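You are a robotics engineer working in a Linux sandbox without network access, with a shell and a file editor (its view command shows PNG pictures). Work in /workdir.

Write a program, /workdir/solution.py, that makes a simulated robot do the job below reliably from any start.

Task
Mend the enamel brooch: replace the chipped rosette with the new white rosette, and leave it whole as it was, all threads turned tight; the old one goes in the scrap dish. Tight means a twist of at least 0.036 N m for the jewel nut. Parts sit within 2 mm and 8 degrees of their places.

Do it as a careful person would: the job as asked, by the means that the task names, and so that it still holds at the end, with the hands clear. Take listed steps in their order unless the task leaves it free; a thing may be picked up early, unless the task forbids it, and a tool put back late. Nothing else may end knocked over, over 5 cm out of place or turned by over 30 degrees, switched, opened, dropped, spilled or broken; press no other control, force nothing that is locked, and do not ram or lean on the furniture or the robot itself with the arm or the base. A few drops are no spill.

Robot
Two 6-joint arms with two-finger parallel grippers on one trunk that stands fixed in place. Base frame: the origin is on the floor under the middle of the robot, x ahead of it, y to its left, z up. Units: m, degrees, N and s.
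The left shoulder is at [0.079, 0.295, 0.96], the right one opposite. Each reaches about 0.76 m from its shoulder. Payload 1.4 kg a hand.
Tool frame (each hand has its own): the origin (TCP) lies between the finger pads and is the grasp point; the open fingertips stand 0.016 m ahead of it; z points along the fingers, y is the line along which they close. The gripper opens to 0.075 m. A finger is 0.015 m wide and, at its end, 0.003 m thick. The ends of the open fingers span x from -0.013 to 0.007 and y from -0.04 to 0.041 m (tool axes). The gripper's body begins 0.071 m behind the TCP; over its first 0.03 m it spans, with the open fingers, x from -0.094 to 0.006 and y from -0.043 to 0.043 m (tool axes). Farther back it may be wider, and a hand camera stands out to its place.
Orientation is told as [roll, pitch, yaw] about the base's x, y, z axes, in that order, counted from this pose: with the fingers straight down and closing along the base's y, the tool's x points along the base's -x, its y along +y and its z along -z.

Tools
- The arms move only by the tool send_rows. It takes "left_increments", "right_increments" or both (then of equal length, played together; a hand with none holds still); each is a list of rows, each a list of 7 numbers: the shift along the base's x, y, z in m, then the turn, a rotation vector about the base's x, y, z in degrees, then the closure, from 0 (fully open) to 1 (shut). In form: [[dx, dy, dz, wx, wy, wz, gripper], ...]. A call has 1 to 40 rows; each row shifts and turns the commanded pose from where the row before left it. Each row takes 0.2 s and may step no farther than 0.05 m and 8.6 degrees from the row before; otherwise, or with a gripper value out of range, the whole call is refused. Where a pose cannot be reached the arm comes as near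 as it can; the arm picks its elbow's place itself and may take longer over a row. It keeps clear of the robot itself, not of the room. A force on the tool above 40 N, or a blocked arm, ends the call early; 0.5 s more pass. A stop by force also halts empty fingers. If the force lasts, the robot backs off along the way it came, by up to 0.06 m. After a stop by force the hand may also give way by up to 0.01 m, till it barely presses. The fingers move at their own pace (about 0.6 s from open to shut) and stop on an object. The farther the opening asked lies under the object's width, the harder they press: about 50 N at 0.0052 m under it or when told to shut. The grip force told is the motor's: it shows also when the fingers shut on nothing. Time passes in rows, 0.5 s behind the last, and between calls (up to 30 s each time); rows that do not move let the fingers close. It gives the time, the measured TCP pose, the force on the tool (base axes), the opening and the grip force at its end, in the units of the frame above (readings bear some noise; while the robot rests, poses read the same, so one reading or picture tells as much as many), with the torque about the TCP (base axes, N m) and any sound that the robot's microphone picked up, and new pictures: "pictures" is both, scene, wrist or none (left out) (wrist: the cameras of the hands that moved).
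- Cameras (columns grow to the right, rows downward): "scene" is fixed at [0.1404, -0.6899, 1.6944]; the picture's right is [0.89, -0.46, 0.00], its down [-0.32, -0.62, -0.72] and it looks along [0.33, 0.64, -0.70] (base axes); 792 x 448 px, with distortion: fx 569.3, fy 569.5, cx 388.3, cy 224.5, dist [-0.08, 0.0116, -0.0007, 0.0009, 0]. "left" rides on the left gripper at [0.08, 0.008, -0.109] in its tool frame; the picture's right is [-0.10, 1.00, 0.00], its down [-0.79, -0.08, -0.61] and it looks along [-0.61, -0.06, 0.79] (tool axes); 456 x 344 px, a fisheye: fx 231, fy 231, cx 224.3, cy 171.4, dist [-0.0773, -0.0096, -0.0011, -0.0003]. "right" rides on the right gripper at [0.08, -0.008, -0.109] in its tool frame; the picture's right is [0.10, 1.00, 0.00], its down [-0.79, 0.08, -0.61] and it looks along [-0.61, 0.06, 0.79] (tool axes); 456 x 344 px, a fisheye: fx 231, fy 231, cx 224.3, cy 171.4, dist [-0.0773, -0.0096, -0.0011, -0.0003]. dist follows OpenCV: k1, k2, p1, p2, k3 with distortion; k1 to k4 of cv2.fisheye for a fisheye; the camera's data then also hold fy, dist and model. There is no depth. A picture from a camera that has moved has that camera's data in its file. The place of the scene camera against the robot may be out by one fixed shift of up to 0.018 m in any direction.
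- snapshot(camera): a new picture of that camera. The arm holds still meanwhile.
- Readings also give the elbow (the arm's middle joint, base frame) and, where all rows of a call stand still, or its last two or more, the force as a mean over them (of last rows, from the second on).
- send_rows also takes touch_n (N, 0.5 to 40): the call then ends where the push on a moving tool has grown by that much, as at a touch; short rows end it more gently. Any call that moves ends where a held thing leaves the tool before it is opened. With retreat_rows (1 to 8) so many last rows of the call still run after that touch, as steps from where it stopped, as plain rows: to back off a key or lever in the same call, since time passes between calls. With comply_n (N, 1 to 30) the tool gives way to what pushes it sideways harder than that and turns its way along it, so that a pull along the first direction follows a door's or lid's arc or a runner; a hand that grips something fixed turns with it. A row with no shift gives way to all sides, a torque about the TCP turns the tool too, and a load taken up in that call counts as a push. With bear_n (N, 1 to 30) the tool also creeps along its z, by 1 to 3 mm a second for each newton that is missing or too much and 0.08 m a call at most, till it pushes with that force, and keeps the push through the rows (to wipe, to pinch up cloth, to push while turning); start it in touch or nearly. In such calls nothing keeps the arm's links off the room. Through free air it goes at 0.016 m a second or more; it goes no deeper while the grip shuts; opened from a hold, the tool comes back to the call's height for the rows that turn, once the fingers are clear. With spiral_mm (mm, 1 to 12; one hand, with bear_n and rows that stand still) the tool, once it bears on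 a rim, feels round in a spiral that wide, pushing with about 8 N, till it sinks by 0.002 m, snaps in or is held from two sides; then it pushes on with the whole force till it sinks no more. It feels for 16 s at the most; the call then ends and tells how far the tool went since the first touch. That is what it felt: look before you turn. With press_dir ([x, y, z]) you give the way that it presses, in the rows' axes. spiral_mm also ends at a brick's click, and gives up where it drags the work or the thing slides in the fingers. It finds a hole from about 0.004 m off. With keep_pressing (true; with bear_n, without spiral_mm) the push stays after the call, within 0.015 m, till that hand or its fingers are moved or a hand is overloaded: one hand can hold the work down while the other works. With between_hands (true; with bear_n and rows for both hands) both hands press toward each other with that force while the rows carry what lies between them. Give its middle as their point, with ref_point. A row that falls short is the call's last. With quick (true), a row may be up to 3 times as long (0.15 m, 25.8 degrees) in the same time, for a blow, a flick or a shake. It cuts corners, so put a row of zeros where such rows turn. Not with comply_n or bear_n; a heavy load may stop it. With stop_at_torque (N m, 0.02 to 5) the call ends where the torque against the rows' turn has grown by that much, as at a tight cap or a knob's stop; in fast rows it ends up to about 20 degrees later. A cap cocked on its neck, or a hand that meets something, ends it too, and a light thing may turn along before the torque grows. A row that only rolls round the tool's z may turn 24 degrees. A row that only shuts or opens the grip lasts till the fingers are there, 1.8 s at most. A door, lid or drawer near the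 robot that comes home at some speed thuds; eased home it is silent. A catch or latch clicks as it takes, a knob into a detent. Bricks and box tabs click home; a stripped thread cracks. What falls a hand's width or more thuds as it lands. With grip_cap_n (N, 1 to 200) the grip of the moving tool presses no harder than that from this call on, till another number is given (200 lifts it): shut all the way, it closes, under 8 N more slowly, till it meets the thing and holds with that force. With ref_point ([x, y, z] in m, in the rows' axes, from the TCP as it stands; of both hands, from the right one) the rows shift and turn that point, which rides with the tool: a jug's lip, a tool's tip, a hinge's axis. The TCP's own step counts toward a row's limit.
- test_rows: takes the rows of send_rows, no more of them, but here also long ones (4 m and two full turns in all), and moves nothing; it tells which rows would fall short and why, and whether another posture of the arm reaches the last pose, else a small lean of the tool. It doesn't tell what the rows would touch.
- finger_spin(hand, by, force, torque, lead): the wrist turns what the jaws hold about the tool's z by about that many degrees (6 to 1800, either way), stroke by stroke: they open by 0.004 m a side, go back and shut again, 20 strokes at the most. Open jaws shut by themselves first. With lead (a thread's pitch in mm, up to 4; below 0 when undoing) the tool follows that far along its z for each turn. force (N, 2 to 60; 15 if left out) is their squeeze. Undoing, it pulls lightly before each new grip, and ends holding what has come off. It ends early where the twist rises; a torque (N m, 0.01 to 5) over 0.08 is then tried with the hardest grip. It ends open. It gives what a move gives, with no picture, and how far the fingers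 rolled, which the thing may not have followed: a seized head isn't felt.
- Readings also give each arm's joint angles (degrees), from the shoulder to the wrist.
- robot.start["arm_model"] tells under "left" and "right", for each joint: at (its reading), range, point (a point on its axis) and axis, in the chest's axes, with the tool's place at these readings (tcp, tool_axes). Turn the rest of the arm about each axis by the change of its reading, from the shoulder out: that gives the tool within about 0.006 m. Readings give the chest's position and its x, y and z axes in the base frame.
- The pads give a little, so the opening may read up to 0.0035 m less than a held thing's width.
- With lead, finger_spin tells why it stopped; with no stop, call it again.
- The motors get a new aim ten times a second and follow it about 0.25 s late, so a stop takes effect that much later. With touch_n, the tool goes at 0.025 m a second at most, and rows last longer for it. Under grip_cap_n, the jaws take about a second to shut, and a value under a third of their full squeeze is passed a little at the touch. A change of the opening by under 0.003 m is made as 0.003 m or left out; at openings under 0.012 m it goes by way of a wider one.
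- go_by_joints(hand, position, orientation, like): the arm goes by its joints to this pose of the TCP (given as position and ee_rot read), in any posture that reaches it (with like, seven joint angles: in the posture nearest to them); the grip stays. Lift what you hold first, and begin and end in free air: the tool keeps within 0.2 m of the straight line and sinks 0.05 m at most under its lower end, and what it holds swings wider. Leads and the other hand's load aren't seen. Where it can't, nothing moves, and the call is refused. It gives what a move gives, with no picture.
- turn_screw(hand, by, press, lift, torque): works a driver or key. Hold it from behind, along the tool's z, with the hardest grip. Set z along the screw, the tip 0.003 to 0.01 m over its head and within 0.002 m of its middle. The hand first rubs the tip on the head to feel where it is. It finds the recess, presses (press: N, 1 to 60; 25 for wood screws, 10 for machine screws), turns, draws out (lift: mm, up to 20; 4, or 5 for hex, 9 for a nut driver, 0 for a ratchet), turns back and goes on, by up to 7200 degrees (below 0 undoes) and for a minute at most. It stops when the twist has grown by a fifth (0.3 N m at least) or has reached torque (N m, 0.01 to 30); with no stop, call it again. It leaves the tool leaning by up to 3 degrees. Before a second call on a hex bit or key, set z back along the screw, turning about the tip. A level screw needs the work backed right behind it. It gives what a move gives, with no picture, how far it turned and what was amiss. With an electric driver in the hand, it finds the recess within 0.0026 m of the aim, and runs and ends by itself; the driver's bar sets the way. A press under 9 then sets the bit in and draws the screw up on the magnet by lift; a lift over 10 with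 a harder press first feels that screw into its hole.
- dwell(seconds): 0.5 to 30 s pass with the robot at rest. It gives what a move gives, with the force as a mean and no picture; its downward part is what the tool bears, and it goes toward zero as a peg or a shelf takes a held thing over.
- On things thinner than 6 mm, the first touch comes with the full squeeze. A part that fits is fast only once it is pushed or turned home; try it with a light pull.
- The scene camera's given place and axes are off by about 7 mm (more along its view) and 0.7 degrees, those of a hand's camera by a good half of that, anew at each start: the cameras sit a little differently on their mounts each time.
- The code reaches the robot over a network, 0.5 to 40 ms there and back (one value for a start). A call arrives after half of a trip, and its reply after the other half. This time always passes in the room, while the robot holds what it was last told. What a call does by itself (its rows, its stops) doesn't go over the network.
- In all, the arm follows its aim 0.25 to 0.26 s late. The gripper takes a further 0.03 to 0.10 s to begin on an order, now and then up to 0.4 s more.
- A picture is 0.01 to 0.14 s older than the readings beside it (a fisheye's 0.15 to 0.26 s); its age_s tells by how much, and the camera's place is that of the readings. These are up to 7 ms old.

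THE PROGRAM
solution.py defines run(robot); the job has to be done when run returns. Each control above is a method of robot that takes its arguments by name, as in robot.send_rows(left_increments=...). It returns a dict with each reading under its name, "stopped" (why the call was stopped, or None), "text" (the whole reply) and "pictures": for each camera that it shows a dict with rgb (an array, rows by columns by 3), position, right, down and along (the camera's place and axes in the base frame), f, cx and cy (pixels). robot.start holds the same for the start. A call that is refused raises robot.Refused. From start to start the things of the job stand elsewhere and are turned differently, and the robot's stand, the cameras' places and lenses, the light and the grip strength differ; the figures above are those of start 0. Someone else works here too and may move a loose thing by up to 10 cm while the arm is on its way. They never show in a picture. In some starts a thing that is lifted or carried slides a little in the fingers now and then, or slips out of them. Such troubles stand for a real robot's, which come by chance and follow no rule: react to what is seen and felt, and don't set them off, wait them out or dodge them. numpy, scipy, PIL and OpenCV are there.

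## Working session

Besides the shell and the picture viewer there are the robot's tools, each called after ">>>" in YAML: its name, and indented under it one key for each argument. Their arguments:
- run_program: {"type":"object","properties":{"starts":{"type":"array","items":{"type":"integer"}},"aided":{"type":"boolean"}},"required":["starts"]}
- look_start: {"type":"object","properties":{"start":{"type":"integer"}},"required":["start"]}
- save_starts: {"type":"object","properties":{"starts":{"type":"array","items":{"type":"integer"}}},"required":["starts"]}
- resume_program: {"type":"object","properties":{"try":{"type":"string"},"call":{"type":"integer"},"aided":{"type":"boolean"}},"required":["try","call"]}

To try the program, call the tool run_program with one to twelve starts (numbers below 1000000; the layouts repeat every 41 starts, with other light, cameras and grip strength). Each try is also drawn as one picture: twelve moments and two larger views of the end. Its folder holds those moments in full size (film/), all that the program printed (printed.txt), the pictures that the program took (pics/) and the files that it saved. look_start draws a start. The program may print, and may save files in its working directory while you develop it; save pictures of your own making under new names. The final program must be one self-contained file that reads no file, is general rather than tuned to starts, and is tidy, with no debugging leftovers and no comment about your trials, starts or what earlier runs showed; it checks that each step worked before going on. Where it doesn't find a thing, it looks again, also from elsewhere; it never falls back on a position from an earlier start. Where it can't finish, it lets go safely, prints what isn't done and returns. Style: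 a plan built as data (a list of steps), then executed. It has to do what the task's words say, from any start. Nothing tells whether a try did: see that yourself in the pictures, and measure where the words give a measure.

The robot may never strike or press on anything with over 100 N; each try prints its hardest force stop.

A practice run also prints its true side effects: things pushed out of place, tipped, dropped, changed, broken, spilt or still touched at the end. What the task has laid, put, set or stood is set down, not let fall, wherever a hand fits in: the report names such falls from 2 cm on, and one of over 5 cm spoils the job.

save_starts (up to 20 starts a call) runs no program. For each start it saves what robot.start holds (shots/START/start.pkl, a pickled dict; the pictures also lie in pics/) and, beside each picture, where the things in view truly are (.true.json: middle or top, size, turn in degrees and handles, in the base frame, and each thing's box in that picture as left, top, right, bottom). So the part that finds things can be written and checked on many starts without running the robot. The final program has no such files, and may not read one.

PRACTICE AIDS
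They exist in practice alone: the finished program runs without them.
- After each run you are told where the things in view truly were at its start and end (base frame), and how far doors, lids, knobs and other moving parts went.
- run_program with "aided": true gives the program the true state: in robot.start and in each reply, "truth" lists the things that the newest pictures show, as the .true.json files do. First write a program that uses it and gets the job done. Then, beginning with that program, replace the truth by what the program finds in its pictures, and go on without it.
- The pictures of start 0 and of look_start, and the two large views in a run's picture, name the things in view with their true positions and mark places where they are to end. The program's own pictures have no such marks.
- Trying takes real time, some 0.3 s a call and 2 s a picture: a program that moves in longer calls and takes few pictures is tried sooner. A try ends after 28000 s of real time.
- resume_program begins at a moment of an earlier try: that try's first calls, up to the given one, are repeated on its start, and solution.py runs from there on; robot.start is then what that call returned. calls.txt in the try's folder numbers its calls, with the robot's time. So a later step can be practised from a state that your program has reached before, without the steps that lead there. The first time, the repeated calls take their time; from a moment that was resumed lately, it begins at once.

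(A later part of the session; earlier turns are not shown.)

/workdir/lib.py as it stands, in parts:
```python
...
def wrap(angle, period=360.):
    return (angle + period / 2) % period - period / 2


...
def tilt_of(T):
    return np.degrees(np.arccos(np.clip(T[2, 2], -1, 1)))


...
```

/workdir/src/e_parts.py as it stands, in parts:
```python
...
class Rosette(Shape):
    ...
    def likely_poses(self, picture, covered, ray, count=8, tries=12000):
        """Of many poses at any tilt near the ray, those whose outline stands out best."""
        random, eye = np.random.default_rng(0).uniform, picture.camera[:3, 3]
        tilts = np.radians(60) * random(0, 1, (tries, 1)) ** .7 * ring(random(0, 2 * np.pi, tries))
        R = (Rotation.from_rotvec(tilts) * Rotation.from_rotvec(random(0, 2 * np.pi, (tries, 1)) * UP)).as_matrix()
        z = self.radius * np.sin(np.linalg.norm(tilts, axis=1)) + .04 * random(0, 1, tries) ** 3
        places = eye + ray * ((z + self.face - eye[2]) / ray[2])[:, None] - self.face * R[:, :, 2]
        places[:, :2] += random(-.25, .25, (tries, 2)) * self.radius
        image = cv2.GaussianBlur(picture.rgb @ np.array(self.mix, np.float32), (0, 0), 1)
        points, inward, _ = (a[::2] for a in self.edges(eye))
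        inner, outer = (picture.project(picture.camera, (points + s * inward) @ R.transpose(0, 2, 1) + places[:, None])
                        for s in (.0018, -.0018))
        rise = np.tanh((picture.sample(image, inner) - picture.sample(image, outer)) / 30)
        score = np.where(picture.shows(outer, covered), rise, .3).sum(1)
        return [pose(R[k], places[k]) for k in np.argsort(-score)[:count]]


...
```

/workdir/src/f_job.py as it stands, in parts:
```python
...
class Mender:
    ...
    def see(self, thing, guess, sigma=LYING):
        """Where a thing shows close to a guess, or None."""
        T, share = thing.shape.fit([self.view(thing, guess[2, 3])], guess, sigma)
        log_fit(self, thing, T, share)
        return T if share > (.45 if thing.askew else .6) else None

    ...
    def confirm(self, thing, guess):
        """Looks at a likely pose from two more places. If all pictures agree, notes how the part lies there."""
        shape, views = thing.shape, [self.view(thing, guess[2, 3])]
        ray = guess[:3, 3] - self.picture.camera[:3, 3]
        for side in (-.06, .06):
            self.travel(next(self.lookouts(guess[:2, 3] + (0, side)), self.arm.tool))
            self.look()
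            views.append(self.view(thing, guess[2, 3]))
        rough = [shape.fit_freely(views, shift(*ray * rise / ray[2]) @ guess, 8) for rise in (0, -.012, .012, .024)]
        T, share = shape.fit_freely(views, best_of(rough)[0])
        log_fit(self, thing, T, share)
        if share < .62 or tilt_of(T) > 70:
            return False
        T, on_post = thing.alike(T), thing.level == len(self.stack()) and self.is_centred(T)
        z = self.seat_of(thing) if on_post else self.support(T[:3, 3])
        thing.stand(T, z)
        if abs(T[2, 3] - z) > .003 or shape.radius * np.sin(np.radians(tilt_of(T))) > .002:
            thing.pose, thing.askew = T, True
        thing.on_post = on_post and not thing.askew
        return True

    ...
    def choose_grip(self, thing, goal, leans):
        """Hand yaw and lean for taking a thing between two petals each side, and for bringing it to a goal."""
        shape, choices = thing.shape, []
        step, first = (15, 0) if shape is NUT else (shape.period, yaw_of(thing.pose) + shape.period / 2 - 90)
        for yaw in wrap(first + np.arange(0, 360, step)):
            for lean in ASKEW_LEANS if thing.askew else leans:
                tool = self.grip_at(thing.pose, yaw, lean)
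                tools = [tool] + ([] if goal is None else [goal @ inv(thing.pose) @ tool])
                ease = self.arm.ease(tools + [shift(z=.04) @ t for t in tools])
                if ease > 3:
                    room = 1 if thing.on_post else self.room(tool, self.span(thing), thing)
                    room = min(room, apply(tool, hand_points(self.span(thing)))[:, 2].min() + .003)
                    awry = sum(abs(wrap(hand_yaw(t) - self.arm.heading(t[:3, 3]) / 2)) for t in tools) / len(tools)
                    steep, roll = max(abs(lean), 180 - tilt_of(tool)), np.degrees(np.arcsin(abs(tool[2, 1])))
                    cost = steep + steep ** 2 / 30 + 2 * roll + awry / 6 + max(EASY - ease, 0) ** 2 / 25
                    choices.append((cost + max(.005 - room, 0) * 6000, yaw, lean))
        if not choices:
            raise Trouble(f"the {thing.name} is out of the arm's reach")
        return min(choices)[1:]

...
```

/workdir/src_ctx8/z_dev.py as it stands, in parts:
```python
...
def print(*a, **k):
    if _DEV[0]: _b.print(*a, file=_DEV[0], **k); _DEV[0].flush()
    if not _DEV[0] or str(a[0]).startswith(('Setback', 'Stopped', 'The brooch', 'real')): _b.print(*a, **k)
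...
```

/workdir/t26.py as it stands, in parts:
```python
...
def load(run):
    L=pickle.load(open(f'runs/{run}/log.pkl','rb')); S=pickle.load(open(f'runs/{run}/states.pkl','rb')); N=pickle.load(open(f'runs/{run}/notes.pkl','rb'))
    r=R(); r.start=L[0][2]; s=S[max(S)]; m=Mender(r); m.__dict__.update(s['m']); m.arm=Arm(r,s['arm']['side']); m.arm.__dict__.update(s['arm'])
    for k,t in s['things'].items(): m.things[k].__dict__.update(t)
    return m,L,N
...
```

>>> resume_program:
  try: "037_start125"
  call: 472
  aided: true

```text
start 125: the program ran to its end; ended at 695 s after 8 calls; force stops 0; side effects: none; picture: runs/038_start125/film.png
truly, at the start (base frame, m): new white rosette middle [0.368, 0.125, 0.77], turned -80.0 degrees; pink rosette middle [0.408, 0.03, 0.794], turned -90.0 degrees; yellow rosette middle [0.408, 0.03, 0.8], turned -90.0 degrees; jewel nut middle [0.408, 0.03, 0.809], turned -90.0 degrees; chipped rosette middle [0.408, 0.03, 0.789], turned -90.0 degrees; scrap dish top [0.428, -0.13, 0.763], turned 180.0 degrees; scrap dish middle [0.428, -0.13, 0.768], turned -90.0 degrees; brooch back middle [0.397, 0.03, 0.791], turned -90.0 degrees; brooch board middle [0.408, 0.03, 0.766], turned -90.0 degrees; orange earring card middle [0.58, 0.25, 0.753], turned -85.0 degrees; brooch leaflet middle [0.652, -0.02, 0.883], turned -90.0 degrees; padded mailer middle [0.63, -0.32, 0.757], turned -88.0 degrees
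truly, at the end (base frame, m): new white rosette middle [0.467, -0.027, 0.762], turned -80.0 degrees; pink rosette middle [0.332, 0.061, 0.762], turned -91.0 degrees; yellow rosette middle [0.333, -0.029, 0.762], turned -90.0 degrees; jewel nut middle [0.452, 0.075, 0.765], turned 28.0 degrees; chipped rosette middle [0.424, -0.123, 0.766], turned -33.0 degrees; scrap dish top [0.428, -0.13, 0.763], turned 180.0 degrees; brooch back middle [0.397, 0.03, 0.791], turned -91.0 degrees; brooch board middle [0.408, 0.03, 0.766], turned -90.0 degrees; scrap dish middle [0.428, -0.13, 0.768], turned -90.0 degrees; brooch leaflet middle [0.652, -0.02, 0.883], turned -90.0 degrees; orange earring card middle [0.58, 0.25, 0.753], turned -85.0 degrees; padded mailer middle [0.63, -0.32, 0.757], turned -88.0 degrees; purple earring card middle [0.665, 0.245, 0.753], turned -94.0 degrees; scarf middle [0.464, -0.544, 0.773], its own corners [[0.435, -0.571, 0.755], [0.385, -0.63, 0.797], [0.397, -0.458, 0.75], [0.499, -0.441, 0.75]], 23% lying open; green earring card middle [0.75, 0.25, 0.753], turned -88.0 degrees; postal scale middle [0.877, -0.17, 0.768], turned -90.0 degrees
0.0334 0.0
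None 0.0 17.6 [0.4698, -0.0272, 0.8473]
None 0.0 17.7
None 0.0 17.7
None 0.0 17.3
None 0.0 17.4
None 0.0 17.4
None 0.0 17.4
```

```bash
cd /workdir; ls runs/038_start125 runs/038_start125/pics runs/038_start125/film | head -50; cat runs/038_start125/calls.txt | tail -12; python3 - <<'E'
import pickle
L=pickle.load(open('runs/037_start125/log.pkl','rb'))
for i in range(468,477):
    n,k,o=L[i]
    if isinstance(o,dict): print(i,n,{a:b for a,b in (k or {}).items() if 'incr' not in a},o.get('left_gripper_width'),o.get('left_grip_force'),o.get('left_position'),o.get('left_ft_force'),[ (t['centre'],t.get('tilt')) for t in o.get('truth',[]) if t['name'].startswith('new')])
E
```

```text
runs/038_start125:
calls.txt
film
film.png
pics
printed.txt
solution.py

runs/038_start125/film:
00_0s.png
01_31s.png
02_59s.png
03_99s.png
04_132s.png
05_176s.png
06_228s.png
07_290s.png
08_364s.png
09_474s.png
10_586s.png
11_695s.png

runs/038_start125/pics:
517_left.json
517_left.png
469 680.0 s send_rows
470 680.0 s snapshot
471 682.8 s send_rows
472 682.8 s snapshot
473 683.8 s send_rows
474 687.1 s send_rows
475 688.7 s send_rows
476 690.0 s send_rows
477 691.3 s send_rows
478 692.6 s send_rows
479 694.0 s send_rows
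480 695.3 s send_rows
468 snapshot {'camera': 'left'} None None None None [([0.468, -0.029, 0.762], 0)]
469 send_rows {} 0.0745 0.1 [0.4667, -0.0234, 0.7766] [-2.6, 1.8, 0.6] [([0.468, -0.029, 0.762], 0)]
470 snapshot {'camera': 'left'} None None None None [([0.468, -0.029, 0.762], 0)]
471 send_rows {'grip_cap_n': 15.0} 0.0532 10.8 [0.4667, -0.0239, 0.7771] [-1.8, 0.4, 0.5] [([0.468, -0.029, 0.762], 1)]
472 snapshot {'camera': 'left'} None None None None [([0.468, -0.029, 0.762], 1)]
473 send_rows {} 0.035 0.0 [0.4678, -0.0253, 0.833] [1.7, 0.0, -1.5] [([0.461, -0.02, 0.762], 0)]
474 go_by_joints {'hand': 'left', 'position': [0.4678, -0.0253, 0.833], 'orientation': [-1.0, -15.3, -14.7], 'like': [38.4, 60.2, 0.0, 46.9, 58.4, 95.2, 22.8]} 0.0228 0.1 [0.4679, -0.0252, 0.8324] [0.2, 0.0, 0.5] [([0.461, -0.02, 0.762], 0)]
475 send_rows {} 0.0057 0.1 [0.4678, -0.0253, 0.8324] [-0.4, 0.2, 0.7] [([0.461, -0.02, 0.762], 0)]
476 send_rows {} 0.0179 0.1 [0.4678, -0.0253, 0.8324] [-2.1, 0.7, 0.3] [([0.461, -0.02, 0.762], 0)]
```

```bash
cd /workdir; cat > t27.py <<'E'
import pickle,glob,re,numpy as np,sys
rows=[]
for d in sorted(glob.glob('runs/03[3-7]_start*')+glob.glob('runs/039_start*')+glob.glob('runs/04?_start*')):
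    try: txt=open(d+'/dev.txt').read().split('\n')
    except: continue
    cur=None
    for i,l in enumerate(txt):
        m=re.match(r'(\d+) take (\w+) rosette (\S+) (\S+)',l)
        if m: cur=dict(d=d[5:],n=int(m[1]),name=m[2],lean=m[4],looks=[]); rows.append(cur); continue
        if cur is None: continue
        m=re.match(r'(\d+) look True \S+ tip \[(.*?)\] tilt (\S+) yaw (\S+) open (\S+)',l)
        if m: cur['looks'].append((int(m[1]),[float(x) for x in m[2].split()],float(m[3]),float(m[5])))
        m=re.match(r'(\d+) +fit (\w+) rosette \[(.*?)\] yaw (\S+) tilt (\S+)',l)
        if m and m[2]==cur['name'] and 'in hand' not in l and 'held' not in cur: cur['fit']=([float(x) for x in m[3].split()],float(m[5]))
        if 'in hand' in l: cur['held']=1
        if 'left the tool' in l and 'slip' not in cur: cur['slip']=l.split()[0]
        if 'EXP drop' in l or '=====' in l: cur=None
for r in rows:
    if r['name'] not in sys.argv[1].split(','): continue
    R={'new':58,'chipped':58,'pink':43.8,'yellow':29.6}[r['name']]
    g=[k for k in r['looks'] if k[3]<R+1 and k[3]>R*.75]
    if not g or 'fit' not in r: continue
    g=g[0]
    base=r['fit'][0][2]
    print(r['d'],r['n'],r['name'],'lean',r['lean'],'tilt %.0f'%g[2],'z-base %.1f'%(g[1][2]-base),'corner %.1f'%(g[1][2]-base-1.8-5.5*np.sin(np.radians(g[2]))),'open',g[3],'base %.0f'%base,'rt %.0f'%r['fit'][1],'SLIP '+r['slip'] if 'slip' in r else '')
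E
python3 t27.py new,chipped | awk '$NF!=""' | grep -v "rt [1-9][0-9]" | sort -k12,12n | cut -c1-110
```

```text
033_start106 356 chipped lean 18 tilt 17 z-base 4.6 corner 1.2 open 52.7 base 27 rt 0 
033_start113 1049 new lean 14 tilt 13 z-base 4.9 corner 1.8 open 53.1 base 27 rt 0 
033_start113 409 chipped lean 14 tilt 13 z-base 5.3 corner 2.2 open 52.7 base 27 rt 0 
033_start113 475 new lean 18 tilt 17 z-base 5.0 corner 1.5 open 52.8 base 8 rt 0 
033_start120 346 chipped lean 18 tilt 17 z-base 4.7 corner 1.2 open 52.7 base 27 rt 0 
033_start120 412 new lean 18 tilt 18 z-base 4.7 corner 1.2 open 52.7 base 8 rt 0 
033_start123 490 chipped lean 18 tilt 17 z-base 5.3 corner 1.9 open 52.4 base 27 rt 0 
033_start123 545 new lean 18 tilt 17 z-base 5.4 corner 2.0 open 52.7 base 8 rt 0 
033_start125 288 chipped lean 6 tilt 5 z-base 3.6 corner 1.3 open 53.6 base 27 rt 0 
033_start125 348 new lean 6 tilt 5 z-base 4.2 corner 1.9 open 54.0 base 8 rt 0 
033_start125 799 new lean 6 tilt 5 z-base 4.0 corner 1.7 open 53.6 base 27 rt 0 
033_start126 300 chipped lean 0 tilt 1 z-base 2.5 corner 0.6 open 53.8 base 27 rt 0 
033_start126 355 new lean 0 tilt 1 z-base 2.8 corner 0.9 open 54.0 base 8 rt 0 
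033_start127 311 chipped lean 0 tilt 1 z-base 3.4 corner 1.5 open 53.5 base 27 rt 0 
033_start127 368 new lean 0 tilt 1 z-base 11.5 corner 9.7 open 54.0 base -0 rt 0 SLIP 382
033_start128 288 chipped lean 0 tilt 1 z-base 3.1 corner 1.2 open 53.7 base 27 rt 0 
033_start128 342 new lean 0 tilt 0 z-base 3.4 corner 1.5 open 53.9 base 8 rt 0 
033_start133 372 chipped lean 18 tilt 17 z-base 5.0 corner 1.6 open 52.9 base 27 rt 0 
033_start133 458 new lean 18 tilt 17 z-base 5.4 corner 2.0 open 52.9 base 8 rt 1 
033_start133 529 new lean 18 tilt 17 z-base 5.8 corner 2.4 open 52.6 base -0 rt 0 
033_start135 423 chipped lean 14 tilt 13 z-base 5.0 corner 2.0 open 52.6 base 27 rt 0 
033_start135 490 new lean 18 tilt 18 z-base 4.9 corner 1.5 open 52.9 base 8 rt 0 
033_start136 325 chipped lean 18 tilt 17 z-base 5.5 corner 2.1 open 52.4 base 27 rt 0 
033_start136 372 new lean 18 tilt 18 z-base 5.4 corner 2.0 open 52.7 base 8 rt 0 
033_start140 364 chipped lean 14 tilt 13 z-base 4.2 corner 1.1 open 53.4 base 27 rt 0 
033_start140 432 new lean 14 tilt 13 z-base 3.8 corner 0.7 open 53.6 base 8 rt 0 
035_start125 284 chipped lean 0 tilt 1 z-base 1.6 corner -0.3 open 54.3 base 27 rt 0 
035_start125 340 new lean 0 tilt 1 z-base 2.3 corner 0.4 open 54.0 base 8 rt 0 
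035_start127 288 chipped lean 0 tilt 1 z-base 1.9 corner -0.0 open 54.0 base 27 rt 0 
035_start127 341 new lean 0 tilt 1 z-base 1.2 corner -0.7 open 54.2 base 8 rt 0 
035_start128 338 chipped lean 0 tilt 1 z-base 1.6 corner -0.4 open 54.1 base 27 rt 0 
035_start128 384 new lean 0 tilt 1 z-base 1.7 corner -0.2 open 54.1 base 8 rt 0 
035_start130 310 chipped lean 0 tilt 1 z-base 0.4 corner -1.5 open 54.3 base 27 rt 0 
035_start130 368 new lean 0 tilt 1 z-base 1.4 corner -0.5 open 54.1 base 8 rt 0 
035_start132 288 chipped lean 6 tilt 5 z-base 2.5 corner 0.2 open 53.7 base 27 rt 0 
035_start132 336 new lean 0 tilt 1 z-base 1.8 corner -0.1 open 54.0 base 8 rt 0 
035_start137 268 chipped lean 0 tilt 1 z-base 1.3 corner -0.6 open 54.0 base 27 rt 0 
035_start137 328 new lean 0 tilt 1 z-base 1.0 corner -0.9 open 54.2 base 8 rt 0 SLIP 347
036_start106 423 chipped lean 18 tilt 17 z-base 3.3 corner -0.1 open 53.5 base 27 rt 0 
036_start106 572 new lean 18 tilt 18 z-base 4.0 corner 0.5 open 53.2 base 8 rt 1 
036_start113 403 chipped lean 14 tilt 14 z-base 2.9 corner -0.2 open 53.6 base 27 rt 0 
036_start125 329 chipped lean 0 tilt 1 z-base 1.2 corner -0.8 open 54.0 base 27 rt 0 
036_start125 393 chipped lean 0 tilt 1 z-base 2.2 corner 0.4 open 54.0 base -0 rt 0 
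036_start125 424 new lean 0 tilt 1 z-base 1.2 corner -0.6 open 54.3 base 8 rt 0 
036_start126 288 chipped lean 0 tilt 1 z-base 1.8 corner -0.1 open 54.0 base 27 rt 0 
036_start126 405 new lean 0 tilt 1 z-base 1.9 corner -0.0 open 54.2 base 8 rt 0 
036_start126 489 new lean 6 tilt 6 z-base 2.6 corner 0.3 open 53.8 base -0 rt 0 
036_start126 564 new lean 6 tilt 5 z-base 2.9 corner 0.6 open 54.0 base -0 rt 0 
036_start127 283 chipped lean 0 tilt 1 z-base 1.5 corner -0.4 open 54.0 base 27 rt 0 
036_start127 339 chipped lean 0 tilt 1 z-base 2.9 corner 1.0 open 54.0 base -0 rt 0 
036_start127 410 new lean 0 tilt 1 z-base 1.1 corner -0.8 open 54.0 base 8 rt 0 
036_start127 503 new lean 0 tilt 0 z-base 2.4 corner 0.6 open 54.0 base -0 rt 0 
036_start127 581 new lean 0 tilt 1 z-base 2.4 corner 0.5 open 54.2 base -0 rt 0 
036_start128 296 chipped lean 0 tilt 1 z-base 1.3 corner -0.6 open 54.2 base 27 rt 0 
036_start130 293 chipped lean 0 tilt 0 z-base 2.5 corner 0.6 open 54.1 base 27 rt 0 
036_start130 417 chipped lean 10 tilt 10 z-base 2.8 corner 0.0 open 53.5 base -0 rt 0 
036_start130 461 new lean 0 tilt 1 z-base 1.5 corner -0.4 open 54.1 base 8 rt 0 
036_start130 546 new lean 10 tilt 9 z-base 2.8 corner 0.1 open 53.5 base -0 rt 0 
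036_start130 583 new lean 0 tilt 1 z-base 1.8 corner -0.1 open 53.7 base 27 rt 1 
036_start130 626 new lean 0 tilt 1 z-base 2.1 corner 0.3 open 53.9 base -0 rt 0 
036_start132 273 chipped lean 6 tilt 5 z-base 2.1 corner -0.2 open 54.0 base 27 rt 0 
036_start132 375 new lean 6 tilt 5 z-base 2.6 corner 0.3 open 53.7 base 8 rt 0 
036_start137 267 chipped lean 0 tilt 1 z-base 1.0 corner -0.9 open 54.2 base 27 rt 0 
037_start106 501 chipped lean 18 tilt 18 z-base 3.7 corner 0.2 open 53.2 base 27 rt 0 
037_start106 597 chipped lean 0 tilt 0 z-base 1.7 corner -0.2 open 54.3 base -0 rt 0 
037_start106 631 new lean 18 tilt 18 z-base 3.2 corner -0.3 open 53.5 base 8 rt 0 
037_start106 708 new lean 18 tilt 18 z-base 3.9 corner 0.4 open 53.2 base -0 rt 0 
037_start106 746 new lean 5 tilt 12 z-base 1.0 corner -1.9 open 53.5 base 5 rt 7 
037_start106 789 new lean 18 tilt 18 z-base 4.1 corner 0.6 open 53.2 base -0 rt 0 
037_start113 428 chipped lean 14 tilt 13 z-base 2.5 corner -0.6 open 53.9 base 27 rt 0 
037_start123 444 chipped lean 14 tilt 15 z-base 2.3 corner -0.9 open 53.7 base 27 rt 0 
037_start123 557 chipped lean 0 tilt 0 z-base 2.2 corner 0.4 open 54.1 base -0 rt 0 
037_start123 606 new lean 14 tilt 13 z-base 2.8 corner -0.3 open 53.6 base 8 rt 0 
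037_start123 668 new lean 14 tilt 14 z-base 3.4 corner 0.3 open 53.6 base 0 rt 0 
037_start123 849 new lean 14 tilt 14 z-base 3.9 corner 0.8 open 53.6 base 0 rt 0 
037_start125 277 chipped lean 0 tilt 1 z-base 1.6 corner -0.2 open 54.0 base 27 rt 0 
037_start125 348 chipped lean 0 tilt 0 z-base 2.3 corner 0.5 open 54.3 base 0 rt 0 
037_start125 384 new lean 0 tilt 0 z-base 1.7 corner -0.1 open 54.3 base 8 rt 0 
037_start125 456 new lean 18 tilt 17 z-base 3.4 corner -0.0 open 53.2 base 1 rt 1 SLIP 473
037_start125 485 new lean 14 tilt 14 z-base 3.4 corner 0.3 open 53.6 base 0 rt 0 
037_start125 578 new lean 14 tilt 14 z-base 3.3 corner 0.2 open 53.6 base -0 rt 0 
037_start128 272 chipped lean 0 tilt 1 z-base 1.5 corner -0.3 open 54.2 base 27 rt 0 
037_start128 355 chipped lean 0 tilt 1 z-base 2.7 corner 0.8 open 53.9 base -0 rt 0 
037_start128 385 new lean 0 tilt 1 z-base 2.0 corner 0.2 open 54.4 base 8 rt 0 
037_start128 450 new lean 0 tilt 1 z-base 2.5 corner 0.7 open 54.1 base -0 rt 0 
037_start128 514 new lean 0 tilt 1 z-base 2.2 corner 0.4 open 54.1 base -0 rt 0 
037_start132 291 chipped lean 0 tilt 1 z-base 1.7 corner -0.2 open 54.0 base 27 rt 0 
037_start133 354 chipped lean 18 tilt 17 z-base 2.8 corner -0.6 open 53.8 base 27 rt 0 
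037_start133 684 chipped lean 10 tilt 10 z-base 4.6 corner 1.8 open 54.0 base 2 rt 5 SLIP 739
037_start135 361 chipped lean 0 tilt 1 z-base 0.9 corner -1.0 open 54.2 base 27 rt 0 
037_start135 466 chipped lean 0 tilt 1 z-base 2.3 corner 0.4 open 54.3 base -0 rt 0 
037_start135 531 new lean 18 tilt 18 z-base 2.8 corner -0.6 open 53.7 base 8 rt 0 
037_start135 610 new lean 0 tilt 1 z-base 2.8 corner 0.9 open 53.8 base -0 rt 0 
037_start135 658 new lean 0 tilt 0 z-base 2.5 corner 0.6 open 54.2 base 0 rt 0 
037_start137 268 chipped lean 0 tilt 1 z-base 1.7 corner -0.2 open 54.2 base 27 rt 0 
037_start137 354 chipped lean 0 tilt 1 z-base 2.3 corner 0.4 open 54.0 base -0 rt 0 
037_start137 390 new lean 0 tilt 0 z-base 2.0 corner 0.2 open 54.0 base 8 rt 0 
037_start137 457 new lean 0 tilt 0 z-base 2.7 corner 0.8 open 53.8 base -0 rt 0 
037_start137 531 new lean 0 tilt 0 z-base 1.8 corner 0.0 open 53.8 base -0 rt 0 
037_start140 316 chipped lean 0 tilt 1 z-base 1.8 corner -0.1 open 53.6 base 27 rt 0 
037_start140 409 chipped lean 0 tilt 0 z-base 2.0 corner 0.2 open 54.2 base -0 rt 0 
037_start140 449 new lean 0 tilt 1 z-base 1.9 corner -0.0 open 53.9 base 8 rt 0 
037_start140 517 new lean 0 tilt 1 z-base 2.6 corner 0.7 open 53.9 base -0 rt 0 
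037_start140 676 new lean 10 tilt 9 z-base 2.8 corner 0.2 open 53.6 base -0 rt 0 
```

```bash
cd /workdir; rm -rf src_ctx9; cp -r src src_ctx9; python3 - <<'E'
import re
def sub(f,a,b):
    s=open(f).read(); assert s.count(a)==1,(f,a,s.count(a)); open(f,'w').write(s.replace(a,b))
F='src/f_job.py'
sub(F,"return T if share > (.45 if thing.askew else .6) else None","return T if share > (.35 if thing.askew else .6) else None")
sub(F,"if share < .62 or tilt_of(T) > 70:","if share < .62 or tilt_of(T) > 75:")
sub('src/e_parts.py',"tilts = np.radians(60) *","tilts = np.radians(70) *")
sub(F,"for yaw in wrap(first + np.arange(0, 360, step)):","for yaw in wrap(first + np.arange(0, 360, step / 2 if thing.askew else step)):")
sub(F,"choices.append((cost + max(.005 - room, 0) * 6000, yaw, lean))","choices.append((cost + max(.005 - room, 0) * 6000 + max(-room, 0) * 30000, yaw, lean))")
E
./build.sh; wc -l solution.py
```

```text
2000 solution.py
```

>>> run_program:
  starts: [147,174,177,154,161,164,149,141,143,139,145,150]
  aided: true

```text
start 147: the program ran to its end; ended at 1299 s after 942 calls; force stops 0; side effects: none; picture: runs/039_start147/film.png
truly, at the start (base frame, m): new white rosette middle [0.518, 0.225, 0.77], turned -80.0 degrees; pink rosette middle [0.558, 0.13, 0.794], turned -90.0 degrees; yellow rosette middle [0.558, 0.13, 0.8], turned -90.0 degrees; jewel nut middle [0.558, 0.13, 0.809], turned -90.0 degrees; chipped rosette middle [0.558, 0.13, 0.789], turned -90.0 degrees; scrap dish top [0.578, -0.03, 0.763], turned 180.0 degrees; brooch back middle [0.547, 0.13, 0.791], turned -90.0 degrees; brooch board middle [0.558, 0.13, 0.766], turned -90.0 degrees; scrap dish middle [0.578, -0.03, 0.768], turned -90.0 degrees
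truly, at the end (base frame, m): new white rosette middle [0.559, 0.13, 0.789], turned -89.0 degrees; pink rosette middle [0.559, 0.13, 0.794], turned -90.0 degrees; yellow rosette middle [0.559, 0.13, 0.8], turned -92.0 degrees; jewel nut middle [0.558, 0.13, 0.809], turned 39.0 degrees; chipped rosette middle [0.58, -0.025, 0.766], turned -92.0 degrees; scrap dish top [0.578, -0.03, 0.763], turned 180.0 degrees; brooch back middle [0.547, 0.13, 0.791], turned -91.0 degrees; brooch board middle [0.558, 0.13, 0.766], turned -90.0 degrees; scrap dish middle [0.578, -0.03, 0.768], turned -90.0 degrees; brooch leaflet middle [0.8, 0.082, 0.883], turned -91.0 degrees; orange earring card middle [0.73, 0.35, 0.753], turned -85.0 degrees; purple earring card middle [0.815, 0.345, 0.753], turned -94.0 degrees; scarf middle [0.614, -0.444, 0.773], its own corners [[0.585, -0.471, 0.755], [0.535, -0.53, 0.797], [0.547, -0.358, 0.75], [0.649, -0.341, 0.75]], 23% lying open
Setback: the hand does not get to its place
The brooch is mended.
real 1735 cpu 33 calls 943

start 174: the program ran to its end; ended at 1795 s after 1470 calls; force stops 0; side effects: none; picture: runs/039_start174/film.png
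truly, at the start (base frame, m): new white rosette middle [0.468, 0.125, 0.77], turned -80.0 degrees; pink rosette middle [0.508, 0.03, 0.794], turned -90.0 degrees; yellow rosette middle [0.508, 0.03, 0.8], turned -90.0 degrees; jewel nut middle [0.508, 0.03, 0.809], turned -90.0 degrees; chipped rosette middle [0.508, 0.03, 0.789], turned -90.0 degrees; scrap dish top [0.528, -0.13, 0.763], turned 180.0 degrees; brooch back middle [0.497, 0.03, 0.791], turned -90.0 degrees; scrap dish middle [0.528, -0.13, 0.768], turned -90.0 degrees; brooch board middle [0.508, 0.03, 0.766], turned -90.0 degrees
truly, at the end (base frame, m): new white rosette middle [0.508, 0.029, 0.789], turned -91.0 degrees; pink rosette middle [0.508, 0.029, 0.794], turned -92.0 degrees; yellow rosette middle [0.508, 0.029, 0.8], turned -90.0 degrees; jewel nut middle [0.508, 0.03, 0.809], turned 24.0 degrees; chipped rosette middle [0.531, -0.124, 0.766], turned -118.0 degrees; scrap dish top [0.528, -0.13, 0.763], turned 180.0 degrees; brooch back middle [0.497, 0.03, 0.791], turned -90.0 degrees; brooch board middle [0.508, 0.03, 0.766], turned -90.0 degrees; scrap dish middle [0.528, -0.13, 0.768], turned -90.0 degrees; brooch leaflet middle [0.736, -0.024, 0.883], turned -91.0 degrees; orange earring card middle [0.68, 0.25, 0.753], turned -85.0 degrees; purple earring card middle [0.765, 0.245, 0.753], turned -94.0 degrees; scarf middle [0.564, -0.544, 0.773], its own corners [[0.535, -0.571, 0.755], [0.485, -0.63, 0.797], [0.497, -0.458, 0.75], [0.599, -0.441, 0.75]], 23% lying open
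The brooch is mended.
real 2328 cpu 52 calls 1471

start 177: the program ran to its end; ended at 1542 s after 1133 calls; force stops 0; side effects: none; picture: runs/039_start177/film.png
truly, at the start (base frame, m): new white rosette middle [0.468, 0.025, 0.77], turned -80.0 degrees; pink rosette middle [0.508, -0.07, 0.794], turned -90.0 degrees; yellow rosette middle [0.508, -0.07, 0.8], turned -90.0 degrees; jewel nut middle [0.508, -0.07, 0.809], turned -90.0 degrees; chipped rosette middle [0.508, -0.07, 0.789], turned -90.0 degrees; scrap dish top [0.528, -0.23, 0.763], turned 180.0 degrees; brooch back middle [0.497, -0.07, 0.791], turned -90.0 degrees; brooch board middle [0.508, -0.07, 0.766], turned -90.0 degrees; scrap dish middle [0.528, -0.23, 0.768], turned -90.0 degrees
truly, at the end (base frame, m): new white rosette middle [0.508, -0.07, 0.789], turned -91.0 degrees; pink rosette middle [0.508, -0.07, 0.794], turned -93.0 degrees; yellow rosette middle [0.508, -0.07, 0.8], turned -152.0 degrees; jewel nut middle [0.508, -0.07, 0.809], turned -64.0 degrees; chipped rosette middle [0.528, -0.226, 0.766], turned -111.0 degrees; scrap dish top [0.528, -0.23, 0.763], turned 180.0 degrees; brooch back middle [0.497, -0.07, 0.791], turned -91.0 degrees; brooch board middle [0.508, -0.07, 0.766], turned -90.0 degrees; scrap dish middle [0.528, -0.23, 0.768], turned -90.0 degrees; brooch leaflet middle [0.752, -0.12, 0.883], turned -90.0 degrees; orange earring card middle [0.68, 0.15, 0.753], turned -85.0 degrees; purple earring card middle [0.765, 0.145, 0.753], turned -94.0 degrees
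truly, parts that move: postal scale tare button slides from 0 (shut) to 2 (open) mm: -0 at the start, -0 to -0 on the way, -0 at the end
The brooch is mended.
real 2014 cpu 39 calls 1134

start 154: the program ran to its end; ended at 1188 s after 860 calls; force stops 0; side effects: none; picture: runs/039_start154/film.png
truly, at the start (base frame, m): new white rosette middle [0.468, 0.025, 0.77], turned -80.0 degrees; pink rosette middle [0.508, -0.07, 0.794], turned -90.0 degrees; yellow rosette middle [0.508, -0.07, 0.8], turned -90.0 degrees; jewel nut middle [0.508, -0.07, 0.809], turned -90.0 degrees; chipped rosette middle [0.508, -0.07, 0.789], turned -90.0 degrees; scrap dish top [0.528, -0.23, 0.763], turned 180.0 degrees; brooch back middle [0.497, -0.07, 0.791], turned -90.0 degrees; scrap dish middle [0.528, -0.23, 0.768], turned -90.0 degrees; brooch board middle [0.508, -0.07, 0.766], turned -90.0 degrees
truly, at the end (base frame, m): new white rosette middle [0.508, -0.071, 0.789], turned -92.0 degrees; pink rosette middle [0.508, -0.071, 0.794], turned -93.0 degrees; yellow rosette middle [0.508, -0.071, 0.8], turned -94.0 degrees; jewel nut middle [0.508, -0.071, 0.809], turned 39.0 degrees; chipped rosette middle [0.531, -0.232, 0.766], turned -112.0 degrees; scrap dish top [0.528, -0.23, 0.763], turned 180.0 degrees; brooch back middle [0.497, -0.07, 0.791], turned -91.0 degrees; brooch board middle [0.508, -0.07, 0.766], turned -90.0 degrees; scrap dish middle [0.528, -0.23, 0.768], turned -90.0 degrees; brooch leaflet middle [0.752, -0.12, 0.883], turned -90.0 degrees; orange earring card middle [0.68, 0.15, 0.753], turned -85.0 degrees; purple earring card middle [0.765, 0.145, 0.753], turned -94.0 degrees
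The brooch is mended.
real 1575 cpu 29 calls 861

start 161: the program ran to its end; ended at 1381 s after 1017 calls; force stops 0; side effects: none; picture: runs/039_start161/film.png
truly, at the start (base frame, m): new white rosette middle [0.468, 0.025, 0.77], turned -80.0 degrees; pink rosette middle [0.508, -0.07, 0.794], turned -90.0 degrees; yellow rosette middle [0.508, -0.07, 0.8], turned -90.0 degrees; chipped rosette middle [0.508, -0.07, 0.789], turned -90.0 degrees; scrap dish top [0.528, -0.23, 0.763], turned 180.0 degrees; scrap dish middle [0.528, -0.23, 0.768], turned -90.0 degrees; brooch back middle [0.497, -0.07, 0.791], turned -90.0 degrees; brooch board middle [0.508, -0.07, 0.766], turned -90.0 degrees; brooch leaflet middle [0.752, -0.12, 0.883], turned -90.0 degrees
truly, at the end (base frame, m): new white rosette middle [0.508, -0.07, 0.789], turned -88.0 degrees; pink rosette middle [0.508, -0.07, 0.794], turned -89.0 degrees; yellow rosette middle [0.508, -0.07, 0.8], turned -91.0 degrees; jewel nut middle [0.508, -0.07, 0.809], turned 50.0 degrees; chipped rosette middle [0.529, -0.232, 0.766], turned -111.0 degrees; scrap dish top [0.528, -0.23, 0.763], turned 180.0 degrees; brooch back middle [0.497, -0.07, 0.791], turned -91.0 degrees; brooch board middle [0.508, -0.07, 0.766], turned -90.0 degrees; scrap dish middle [0.528, -0.23, 0.768], turned -90.0 degrees; brooch leaflet middle [0.752, -0.12, 0.883], turned -90.0 degrees; orange earring card middle [0.68, 0.15, 0.753], turned -85.0 degrees; purple earring card middle [0.765, 0.145, 0.753], turned -94.0 degrees
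The brooch is mended.
real 1821 cpu 34 calls 1018

start 164: the program ran to its end; ended at 1388 s after 1255 calls; force stops 0; side effects: fl back tipped; fl back was pushed out of place; picture: runs/039_start164/film.png
truly, at the start (base frame, m): new white rosette middle [0.468, 0.175, 0.77], turned -80.0 degrees; pink rosette middle [0.508, 0.08, 0.794], turned -90.0 degrees; yellow rosette middle [0.508, 0.08, 0.8], turned -90.0 degrees; jewel nut middle [0.508, 0.08, 0.809], turned -90.0 degrees; chipped rosette middle [0.508, 0.08, 0.789], turned -90.0 degrees; scrap dish top [0.528, -0.08, 0.763], turned 180.0 degrees; brooch back middle [0.497, 0.08, 0.791], turned -90.0 degrees; brooch board middle [0.508, 0.08, 0.766], turned -90.0 degrees; scrap dish middle [0.528, -0.08, 0.768], turned -90.0 degrees; orange earring card middle [0.68, 0.3, 0.753], turned -85.0 degrees
truly, at the end (base frame, m): new white rosette middle [0.501, 0.165, 0.778], turned -130.0 degrees; chipped rosette middle [0.526, -0.075, 0.766], turned -84.0 degrees; scrap dish top [0.529, -0.08, 0.763], turned 180.0 degrees; brooch back middle [0.506, 0.161, 0.788], turned -116.0 degrees; brooch board middle [0.509, 0.08, 0.766], turned -90.0 degrees; scrap dish middle [0.529, -0.08, 0.768], turned -90.0 degrees; brooch leaflet middle [0.752, 0.03, 0.883], turned -90.0 degrees; orange earring card middle [0.68, 0.3, 0.753], turned -85.0 degrees; scarf middle [0.564, -0.494, 0.773], its own corners [[0.535, -0.521, 0.755], [0.485, -0.58, 0.797], [0.497, -0.408, 0.75], [0.599, -0.391, 0.75]], 23% lying open
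truly, parts that move: earring drawer slides from 0 (shut) to 392 (open) mm: 0 at the start, 0 to 0 on the way, 0 at the end; postal scale tare button slides from 0 (shut) to 2 (open) mm: -0 at the start, -0 to -0 on the way, -0 at the end
Setback: the brooch is not to be seen in its holder
Setback: the hand does not get to its place
Setback: the hand does not get to its place
Setback: the hand does not get to its place
Setback: the hand does not get to its place
Stopped, as the jewel nut is not to be seen. Not done: start the jewel nut on its thread; turn the jewel nut tight; check the brooch and take the hand clear.
real 2138 cpu 52 calls 1256

start 149: the program ran to its end; ended at 1286 s after 923 calls; force stops 0; side effects: none; picture: runs/039_start149/film.png
truly, at the start (base frame, m): new white rosette middle [0.418, 0.075, 0.77], turned -80.0 degrees; pink rosette middle [0.458, -0.02, 0.794], turned -90.0 degrees; yellow rosette middle [0.458, -0.02, 0.8], turned -90.0 degrees; jewel nut middle [0.458, -0.02, 0.809], turned -90.0 degrees; chipped rosette middle [0.458, -0.02, 0.789], turned -90.0 degrees; scrap dish top [0.478, -0.18, 0.763], turned 180.0 degrees; brooch back middle [0.447, -0.02, 0.791], turned -90.0 degrees; scrap dish middle [0.478, -0.18, 0.768], turned -90.0 degrees; brooch board middle [0.458, -0.02, 0.766], turned -90.0 degrees; orange earring card middle [0.63, 0.2, 0.753], turned -85.0 degrees; brooch leaflet middle [0.702, -0.07, 0.883], turned -90.0 degrees
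truly, at the end (base frame, m): new white rosette middle [0.458, -0.02, 0.789], turned -91.0 degrees; pink rosette middle [0.458, -0.02, 0.794], turned -89.0 degrees; yellow rosette middle [0.458, -0.02, 0.8], turned -90.0 degrees; jewel nut middle [0.458, -0.02, 0.809], turned 32.0 degrees; chipped rosette middle [0.479, -0.175, 0.766], turned -13.0 degrees; scrap dish top [0.478, -0.179, 0.763], turned 180.0 degrees; brooch back middle [0.447, -0.02, 0.791], turned -91.0 degrees; brooch board middle [0.458, -0.02, 0.766], turned -90.0 degrees; scrap dish middle [0.478, -0.179, 0.768], turned -90.0 degrees; brooch leaflet middle [0.702, -0.07, 0.883], turned -90.0 degrees; orange earring card middle [0.63, 0.2, 0.753], turned -85.0 degrees; purple earring card middle [0.715, 0.195, 0.753], turned -94.0 degrees
truly, parts that move: postal scale tare button slides from 0 (shut) to 2 (open) mm: -0 at the start, -0 to -0 on the way, -0 at the end
The brooch is mended.
real 1644 cpu 32 calls 924

start 141: the program ran to its end; ended at 1189 s after 808 calls; force stops 0; side effects: none; picture: runs/039_start141/film.png
truly, at the start (base frame, m): new white rosette middle [0.418, 0.175, 0.77], turned -80.0 degrees; pink rosette middle [0.458, 0.08, 0.794], turned -90.0 degrees; yellow rosette middle [0.458, 0.08, 0.8], turned -90.0 degrees; jewel nut middle [0.458, 0.08, 0.809], turned -90.0 degrees; chipped rosette middle [0.458, 0.08, 0.789], turned -90.0 degrees; scrap dish top [0.478, -0.08, 0.763], turned 180.0 degrees; brooch back middle [0.447, 0.08, 0.791], turned -90.0 degrees; scrap dish middle [0.478, -0.08, 0.768], turned -90.0 degrees; brooch board middle [0.458, 0.08, 0.766], turned -90.0 degrees
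truly, at the end (base frame, m): new white rosette middle [0.458, 0.079, 0.789], turned -88.0 degrees; pink rosette middle [0.458, 0.08, 0.794], turned -89.0 degrees; yellow rosette middle [0.458, 0.08, 0.8], turned -92.0 degrees; jewel nut middle [0.458, 0.079, 0.809], turned -1.0 degrees; chipped rosette middle [0.476, -0.082, 0.766], turned -73.0 degrees; scrap dish top [0.478, -0.08, 0.763], turned 180.0 degrees; brooch back middle [0.447, 0.08, 0.791], turned -91.0 degrees; brooch board middle [0.458, 0.08, 0.766], turned -90.0 degrees; scrap dish middle [0.478, -0.08, 0.768], turned -90.0 degrees; brooch leaflet middle [0.69, 0.035, 0.883], turned -92.0 degrees; orange earring card middle [0.63, 0.3, 0.753], turned -85.0 degrees; scarf middle [0.514, -0.494, 0.773], its own corners [[0.485, -0.521, 0.755], [0.435, -0.58, 0.797], [0.447, -0.408, 0.75], [0.549, -0.391, 0.75]], 23% lying open; purple earring card middle [0.715, 0.295, 0.753], turned -94.0 degrees
truly, parts that move: label printer power button slides from 0 (shut) to 2 (open) mm: -0 at the start, -0 to -0 on the way, -0 at the end
The brooch is mended.
real 1549 cpu 33 calls 809

start 143: the program ran to its end; ended at 1094 s after 738 calls; force stops 0; side effects: none; picture: runs/039_start143/film.png
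truly, at the start (base frame, m): new white rosette middle [0.368, 0.125, 0.77], turned -80.0 degrees; pink rosette middle [0.408, 0.03, 0.794], turned -90.0 degrees; yellow rosette middle [0.408, 0.03, 0.8], turned -90.0 degrees; jewel nut middle [0.408, 0.03, 0.809], turned -90.0 degrees; chipped rosette middle [0.408, 0.03, 0.789], turned -90.0 degrees; scrap dish top [0.428, -0.13, 0.763], turned 180.0 degrees; brooch back middle [0.397, 0.03, 0.791], turned -90.0 degrees; scrap dish middle [0.428, -0.13, 0.768], turned -90.0 degrees; brooch board middle [0.408, 0.03, 0.766], turned -90.0 degrees; orange earring card middle [0.58, 0.25, 0.753], turned -85.0 degrees; brooch leaflet middle [0.645, -0.012, 0.883], turned -92.0 degrees; purple earring card middle [0.665, 0.245, 0.753], turned -94.0 degrees
truly, at the end (base frame, m): new white rosette middle [0.408, 0.03, 0.789], turned -87.0 degrees; pink rosette middle [0.408, 0.03, 0.794], turned -88.0 degrees; yellow rosette middle [0.408, 0.029, 0.8], turned -91.0 degrees; jewel nut middle [0.408, 0.03, 0.809], turned -34.0 degrees; chipped rosette middle [0.429, -0.127, 0.766], turned -35.0 degrees; scrap dish top [0.428, -0.13, 0.763], turned 180.0 degrees; brooch back middle [0.397, 0.029, 0.791], turned -89.0 degrees; brooch board middle [0.408, 0.03, 0.766], turned -90.0 degrees; scrap dish middle [0.428, -0.13, 0.768], turned -90.0 degrees; brooch leaflet middle [0.645, -0.012, 0.883], turned -92.0 degrees; orange earring card middle [0.58, 0.25, 0.753], turned -85.0 degrees; scarf middle [0.464, -0.544, 0.773], its own corners [[0.435, -0.571, 0.755], [0.385, -0.63, 0.797], [0.397, -0.458, 0.75], [0.499, -0.441, 0.75]], 23% lying open; purple earring card middle [0.665, 0.245, 0.753], turned -94.0 degrees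; padded mailer middle [0.63, -0.32, 0.757], turned -88.0 degrees
The brooch is mended.
real 1429 cpu 31 calls 739

start 139: the program ran to its end; ended at 1021 s after 658 calls; force stops 0; side effects: none; picture: runs/039_start139/film.png
truly, at the start (base frame, m): new white rosette middle [0.318, 0.025, 0.77], turned -80.0 degrees; pink rosette middle [0.358, -0.07, 0.794], turned -90.0 degrees; yellow rosette middle [0.358, -0.07, 0.8], turned -90.0 degrees; jewel nut middle [0.358, -0.07, 0.809], turned -90.0 degrees; chipped rosette middle [0.358, -0.07, 0.789], turned -90.0 degrees; scrap dish top [0.378, -0.23, 0.763], turned 180.0 degrees; brooch back middle [0.347, -0.07, 0.791], turned -90.0 degrees; brooch board middle [0.358, -0.07, 0.766], turned -90.0 degrees; scrap dish middle [0.378, -0.23, 0.768], turned -90.0 degrees; brooch leaflet middle [0.602, -0.12, 0.883], turned -90.0 degrees; orange earring card middle [0.53, 0.15, 0.753], turned -85.0 degrees; padded mailer middle [0.58, -0.42, 0.757], turned -88.0 degrees; purple earring card middle [0.615, 0.145, 0.753], turned -94.0 degrees
truly, at the end (base frame, m): new white rosette middle [0.358, -0.07, 0.789], turned -90.0 degrees; pink rosette middle [0.358, -0.07, 0.794], turned -90.0 degrees; yellow rosette middle [0.358, -0.07, 0.8], turned -91.0 degrees; jewel nut middle [0.358, -0.07, 0.809], turned 43.0 degrees; chipped rosette middle [0.379, -0.23, 0.766], turned -108.0 degrees; scrap dish top [0.378, -0.23, 0.763], turned 180.0 degrees; brooch back middle [0.347, -0.07, 0.791], turned -91.0 degrees; brooch board middle [0.358, -0.07, 0.766], turned -90.0 degrees; scrap dish middle [0.378, -0.23, 0.768], turned -90.0 degrees; brooch leaflet middle [0.602, -0.12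, 0.883], turned -90.0 degrees; orange earring card middle [0.53, 0.15, 0.753], turned -85.0 degrees; order slip middle [0.545, 0.42, 0.75], turned -90.0 degrees; thank you card middle [0.6, 0.275, 0.75], turned -94.0 degrees; purple earring card middle [0.615, 0.145, 0.753], turned -94.0 degrees; flower brooch middle [0.54, 0.53, 0.754], turned 180.0 degrees
truly, parts that move: postal scale tare button slides from 0 (shut) to 2 (open) mm: -0 at the start, -0 to -0 on the way, -0 at the end
The brooch is mended.
real 1357 cpu 28 calls 659

start 145: the program ran to its end; ended at 1280 s after 922 calls; force stops 0; side effects: none; picture: runs/039_start145/film.png
truly, at the start (base frame, m): new white rosette middle [0.318, 0.225, 0.77], turned -80.0 degrees; pink rosette middle [0.358, 0.13, 0.794], turned -90.0 degrees; yellow rosette middle [0.358, 0.13, 0.8], turned -90.0 degrees; jewel nut middle [0.358, 0.13, 0.809], turned -90.0 degrees; chipped rosette middle [0.358, 0.13, 0.789], turned -90.0 degrees; scrap dish top [0.378, -0.03, 0.763], turned 180.0 degrees; scrap dish middle [0.378, -0.03, 0.768], turned -90.0 degrees; brooch back middle [0.347, 0.13, 0.791], turned -90.0 degrees; brooch board middle [0.358, 0.13, 0.766], turned -90.0 degrees; brooch leaflet middle [0.602, 0.08, 0.883], turned -90.0 degrees; orange earring card middle [0.53, 0.35, 0.753], turned -85.0 degrees; padded mailer middle [0.58, -0.22, 0.757], turned -88.0 degrees; purple earring card middle [0.615, 0.345, 0.753], turned -94.0 degrees
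truly, at the end (base frame, m): new white rosette middle [0.358, 0.13, 0.789], turned -92.0 degrees; pink rosette middle [0.358, 0.13, 0.794], turned -90.0 degrees; yellow rosette middle [0.358, 0.129, 0.8], turned -91.0 degrees; jewel nut middle [0.358, 0.13, 0.809], turned 51.0 degrees; chipped rosette middle [0.38, -0.026, 0.766], turned -59.0 degrees; scrap dish top [0.378, -0.03, 0.763], turned 180.0 degrees; brooch back middle [0.347, 0.13, 0.791], turned -91.0 degrees; brooch board middle [0.358, 0.13, 0.766], turned -90.0 degrees; scrap dish middle [0.378, -0.03, 0.768], turned -90.0 degrees; scarf middle [0.414, -0.444, 0.773], its own corners [[0.385, -0.471, 0.755], [0.335, -0.53, 0.797], [0.347, -0.358, 0.75], [0.449, -0.341, 0.75]], 23% lying open; brooch leaflet middle [0.602, 0.08, 0.883], turned -90.0 degrees; orange earring card middle [0.53, 0.35, 0.753], turned -85.0 degrees; bracelet sleeve middle [0.596, -0.365, 0.756], turned -90.0 degrees; padded mailer middle [0.58, -0.22, 0.757], turned -88.0 degrees; purple earring card middle [0.615, 0.345, 0.753], turned -94.0 degrees; bracelet sleeve middle [0.596, -0.47, 0.756], turned -90.0 degrees
The brooch is mended.
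real 1748 cpu 37 calls 923

start 150: the program ran to its end; ended at 1019 s after 663 calls; force stops 0; side effects: none; picture: runs/039_start150/film.png
truly, at the start (base frame, m): new white rosette middle [0.318, 0.025, 0.77], turned -80.0 degrees; pink rosette middle [0.358, -0.07, 0.794], turned -90.0 degrees; yellow rosette middle [0.358, -0.07, 0.8], turned -90.0 degrees; jewel nut middle [0.358, -0.07, 0.809], turned -90.0 degrees; chipped rosette middle [0.358, -0.07, 0.789], turned -90.0 degrees; scrap dish top [0.378, -0.23, 0.763], turned 180.0 degrees; brooch back middle [0.347, -0.07, 0.791], turned -90.0 degrees; scrap dish middle [0.378, -0.23, 0.768], turned -90.0 degrees; brooch board middle [0.358, -0.07, 0.766], turned -90.0 degrees; orange earring card middle [0.53, 0.15, 0.753], turned -85.0 degrees; brooch leaflet middle [0.602, -0.12, 0.883], turned -90.0 degrees; purple earring card middle [0.615, 0.145, 0.753], turned -94.0 degrees
truly, at the end (base frame, m): new white rosette middle [0.358, -0.07, 0.789], turned -92.0 degrees; pink rosette middle [0.358, -0.07, 0.794], turned -92.0 degrees; yellow rosette middle [0.358, -0.07, 0.8], turned -91.0 degrees; jewel nut middle [0.358, -0.07, 0.809], turned 28.0 degrees; chipped rosette middle [0.38, -0.229, 0.766], turned -107.0 degrees; scrap dish top [0.378, -0.23, 0.763], turned 180.0 degrees; brooch back middle [0.347, -0.07, 0.791], turned -91.0 degrees; brooch board middle [0.358, -0.07, 0.766], turned -90.0 degrees; scrap dish middle [0.378, -0.23, 0.768], turned -90.0 degrees; brooch leaflet middle [0.602, -0.12, 0.883], turned -90.0 degrees; orange earring card middle [0.53, 0.15, 0.753], turned -85.0 degrees; order slip middle [0.545, 0.42, 0.75], turned -90.0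 degrees; thank you card middle [0.6, 0.275, 0.75], turned -94.0 degrees; purple earring card middle [0.615, 0.145, 0.753], turned -94.0 degrees; flower brooch middle [0.54, 0.53, 0.754], turned 180.0 degrees
truly, parts that move: postal scale tare button slides from 0 (shut) to 2 (open) mm: -0 at the start, -0 to -0 on the way, -0 at the end
The brooch is mended.
real 1368 cpu 26 calls 664
```

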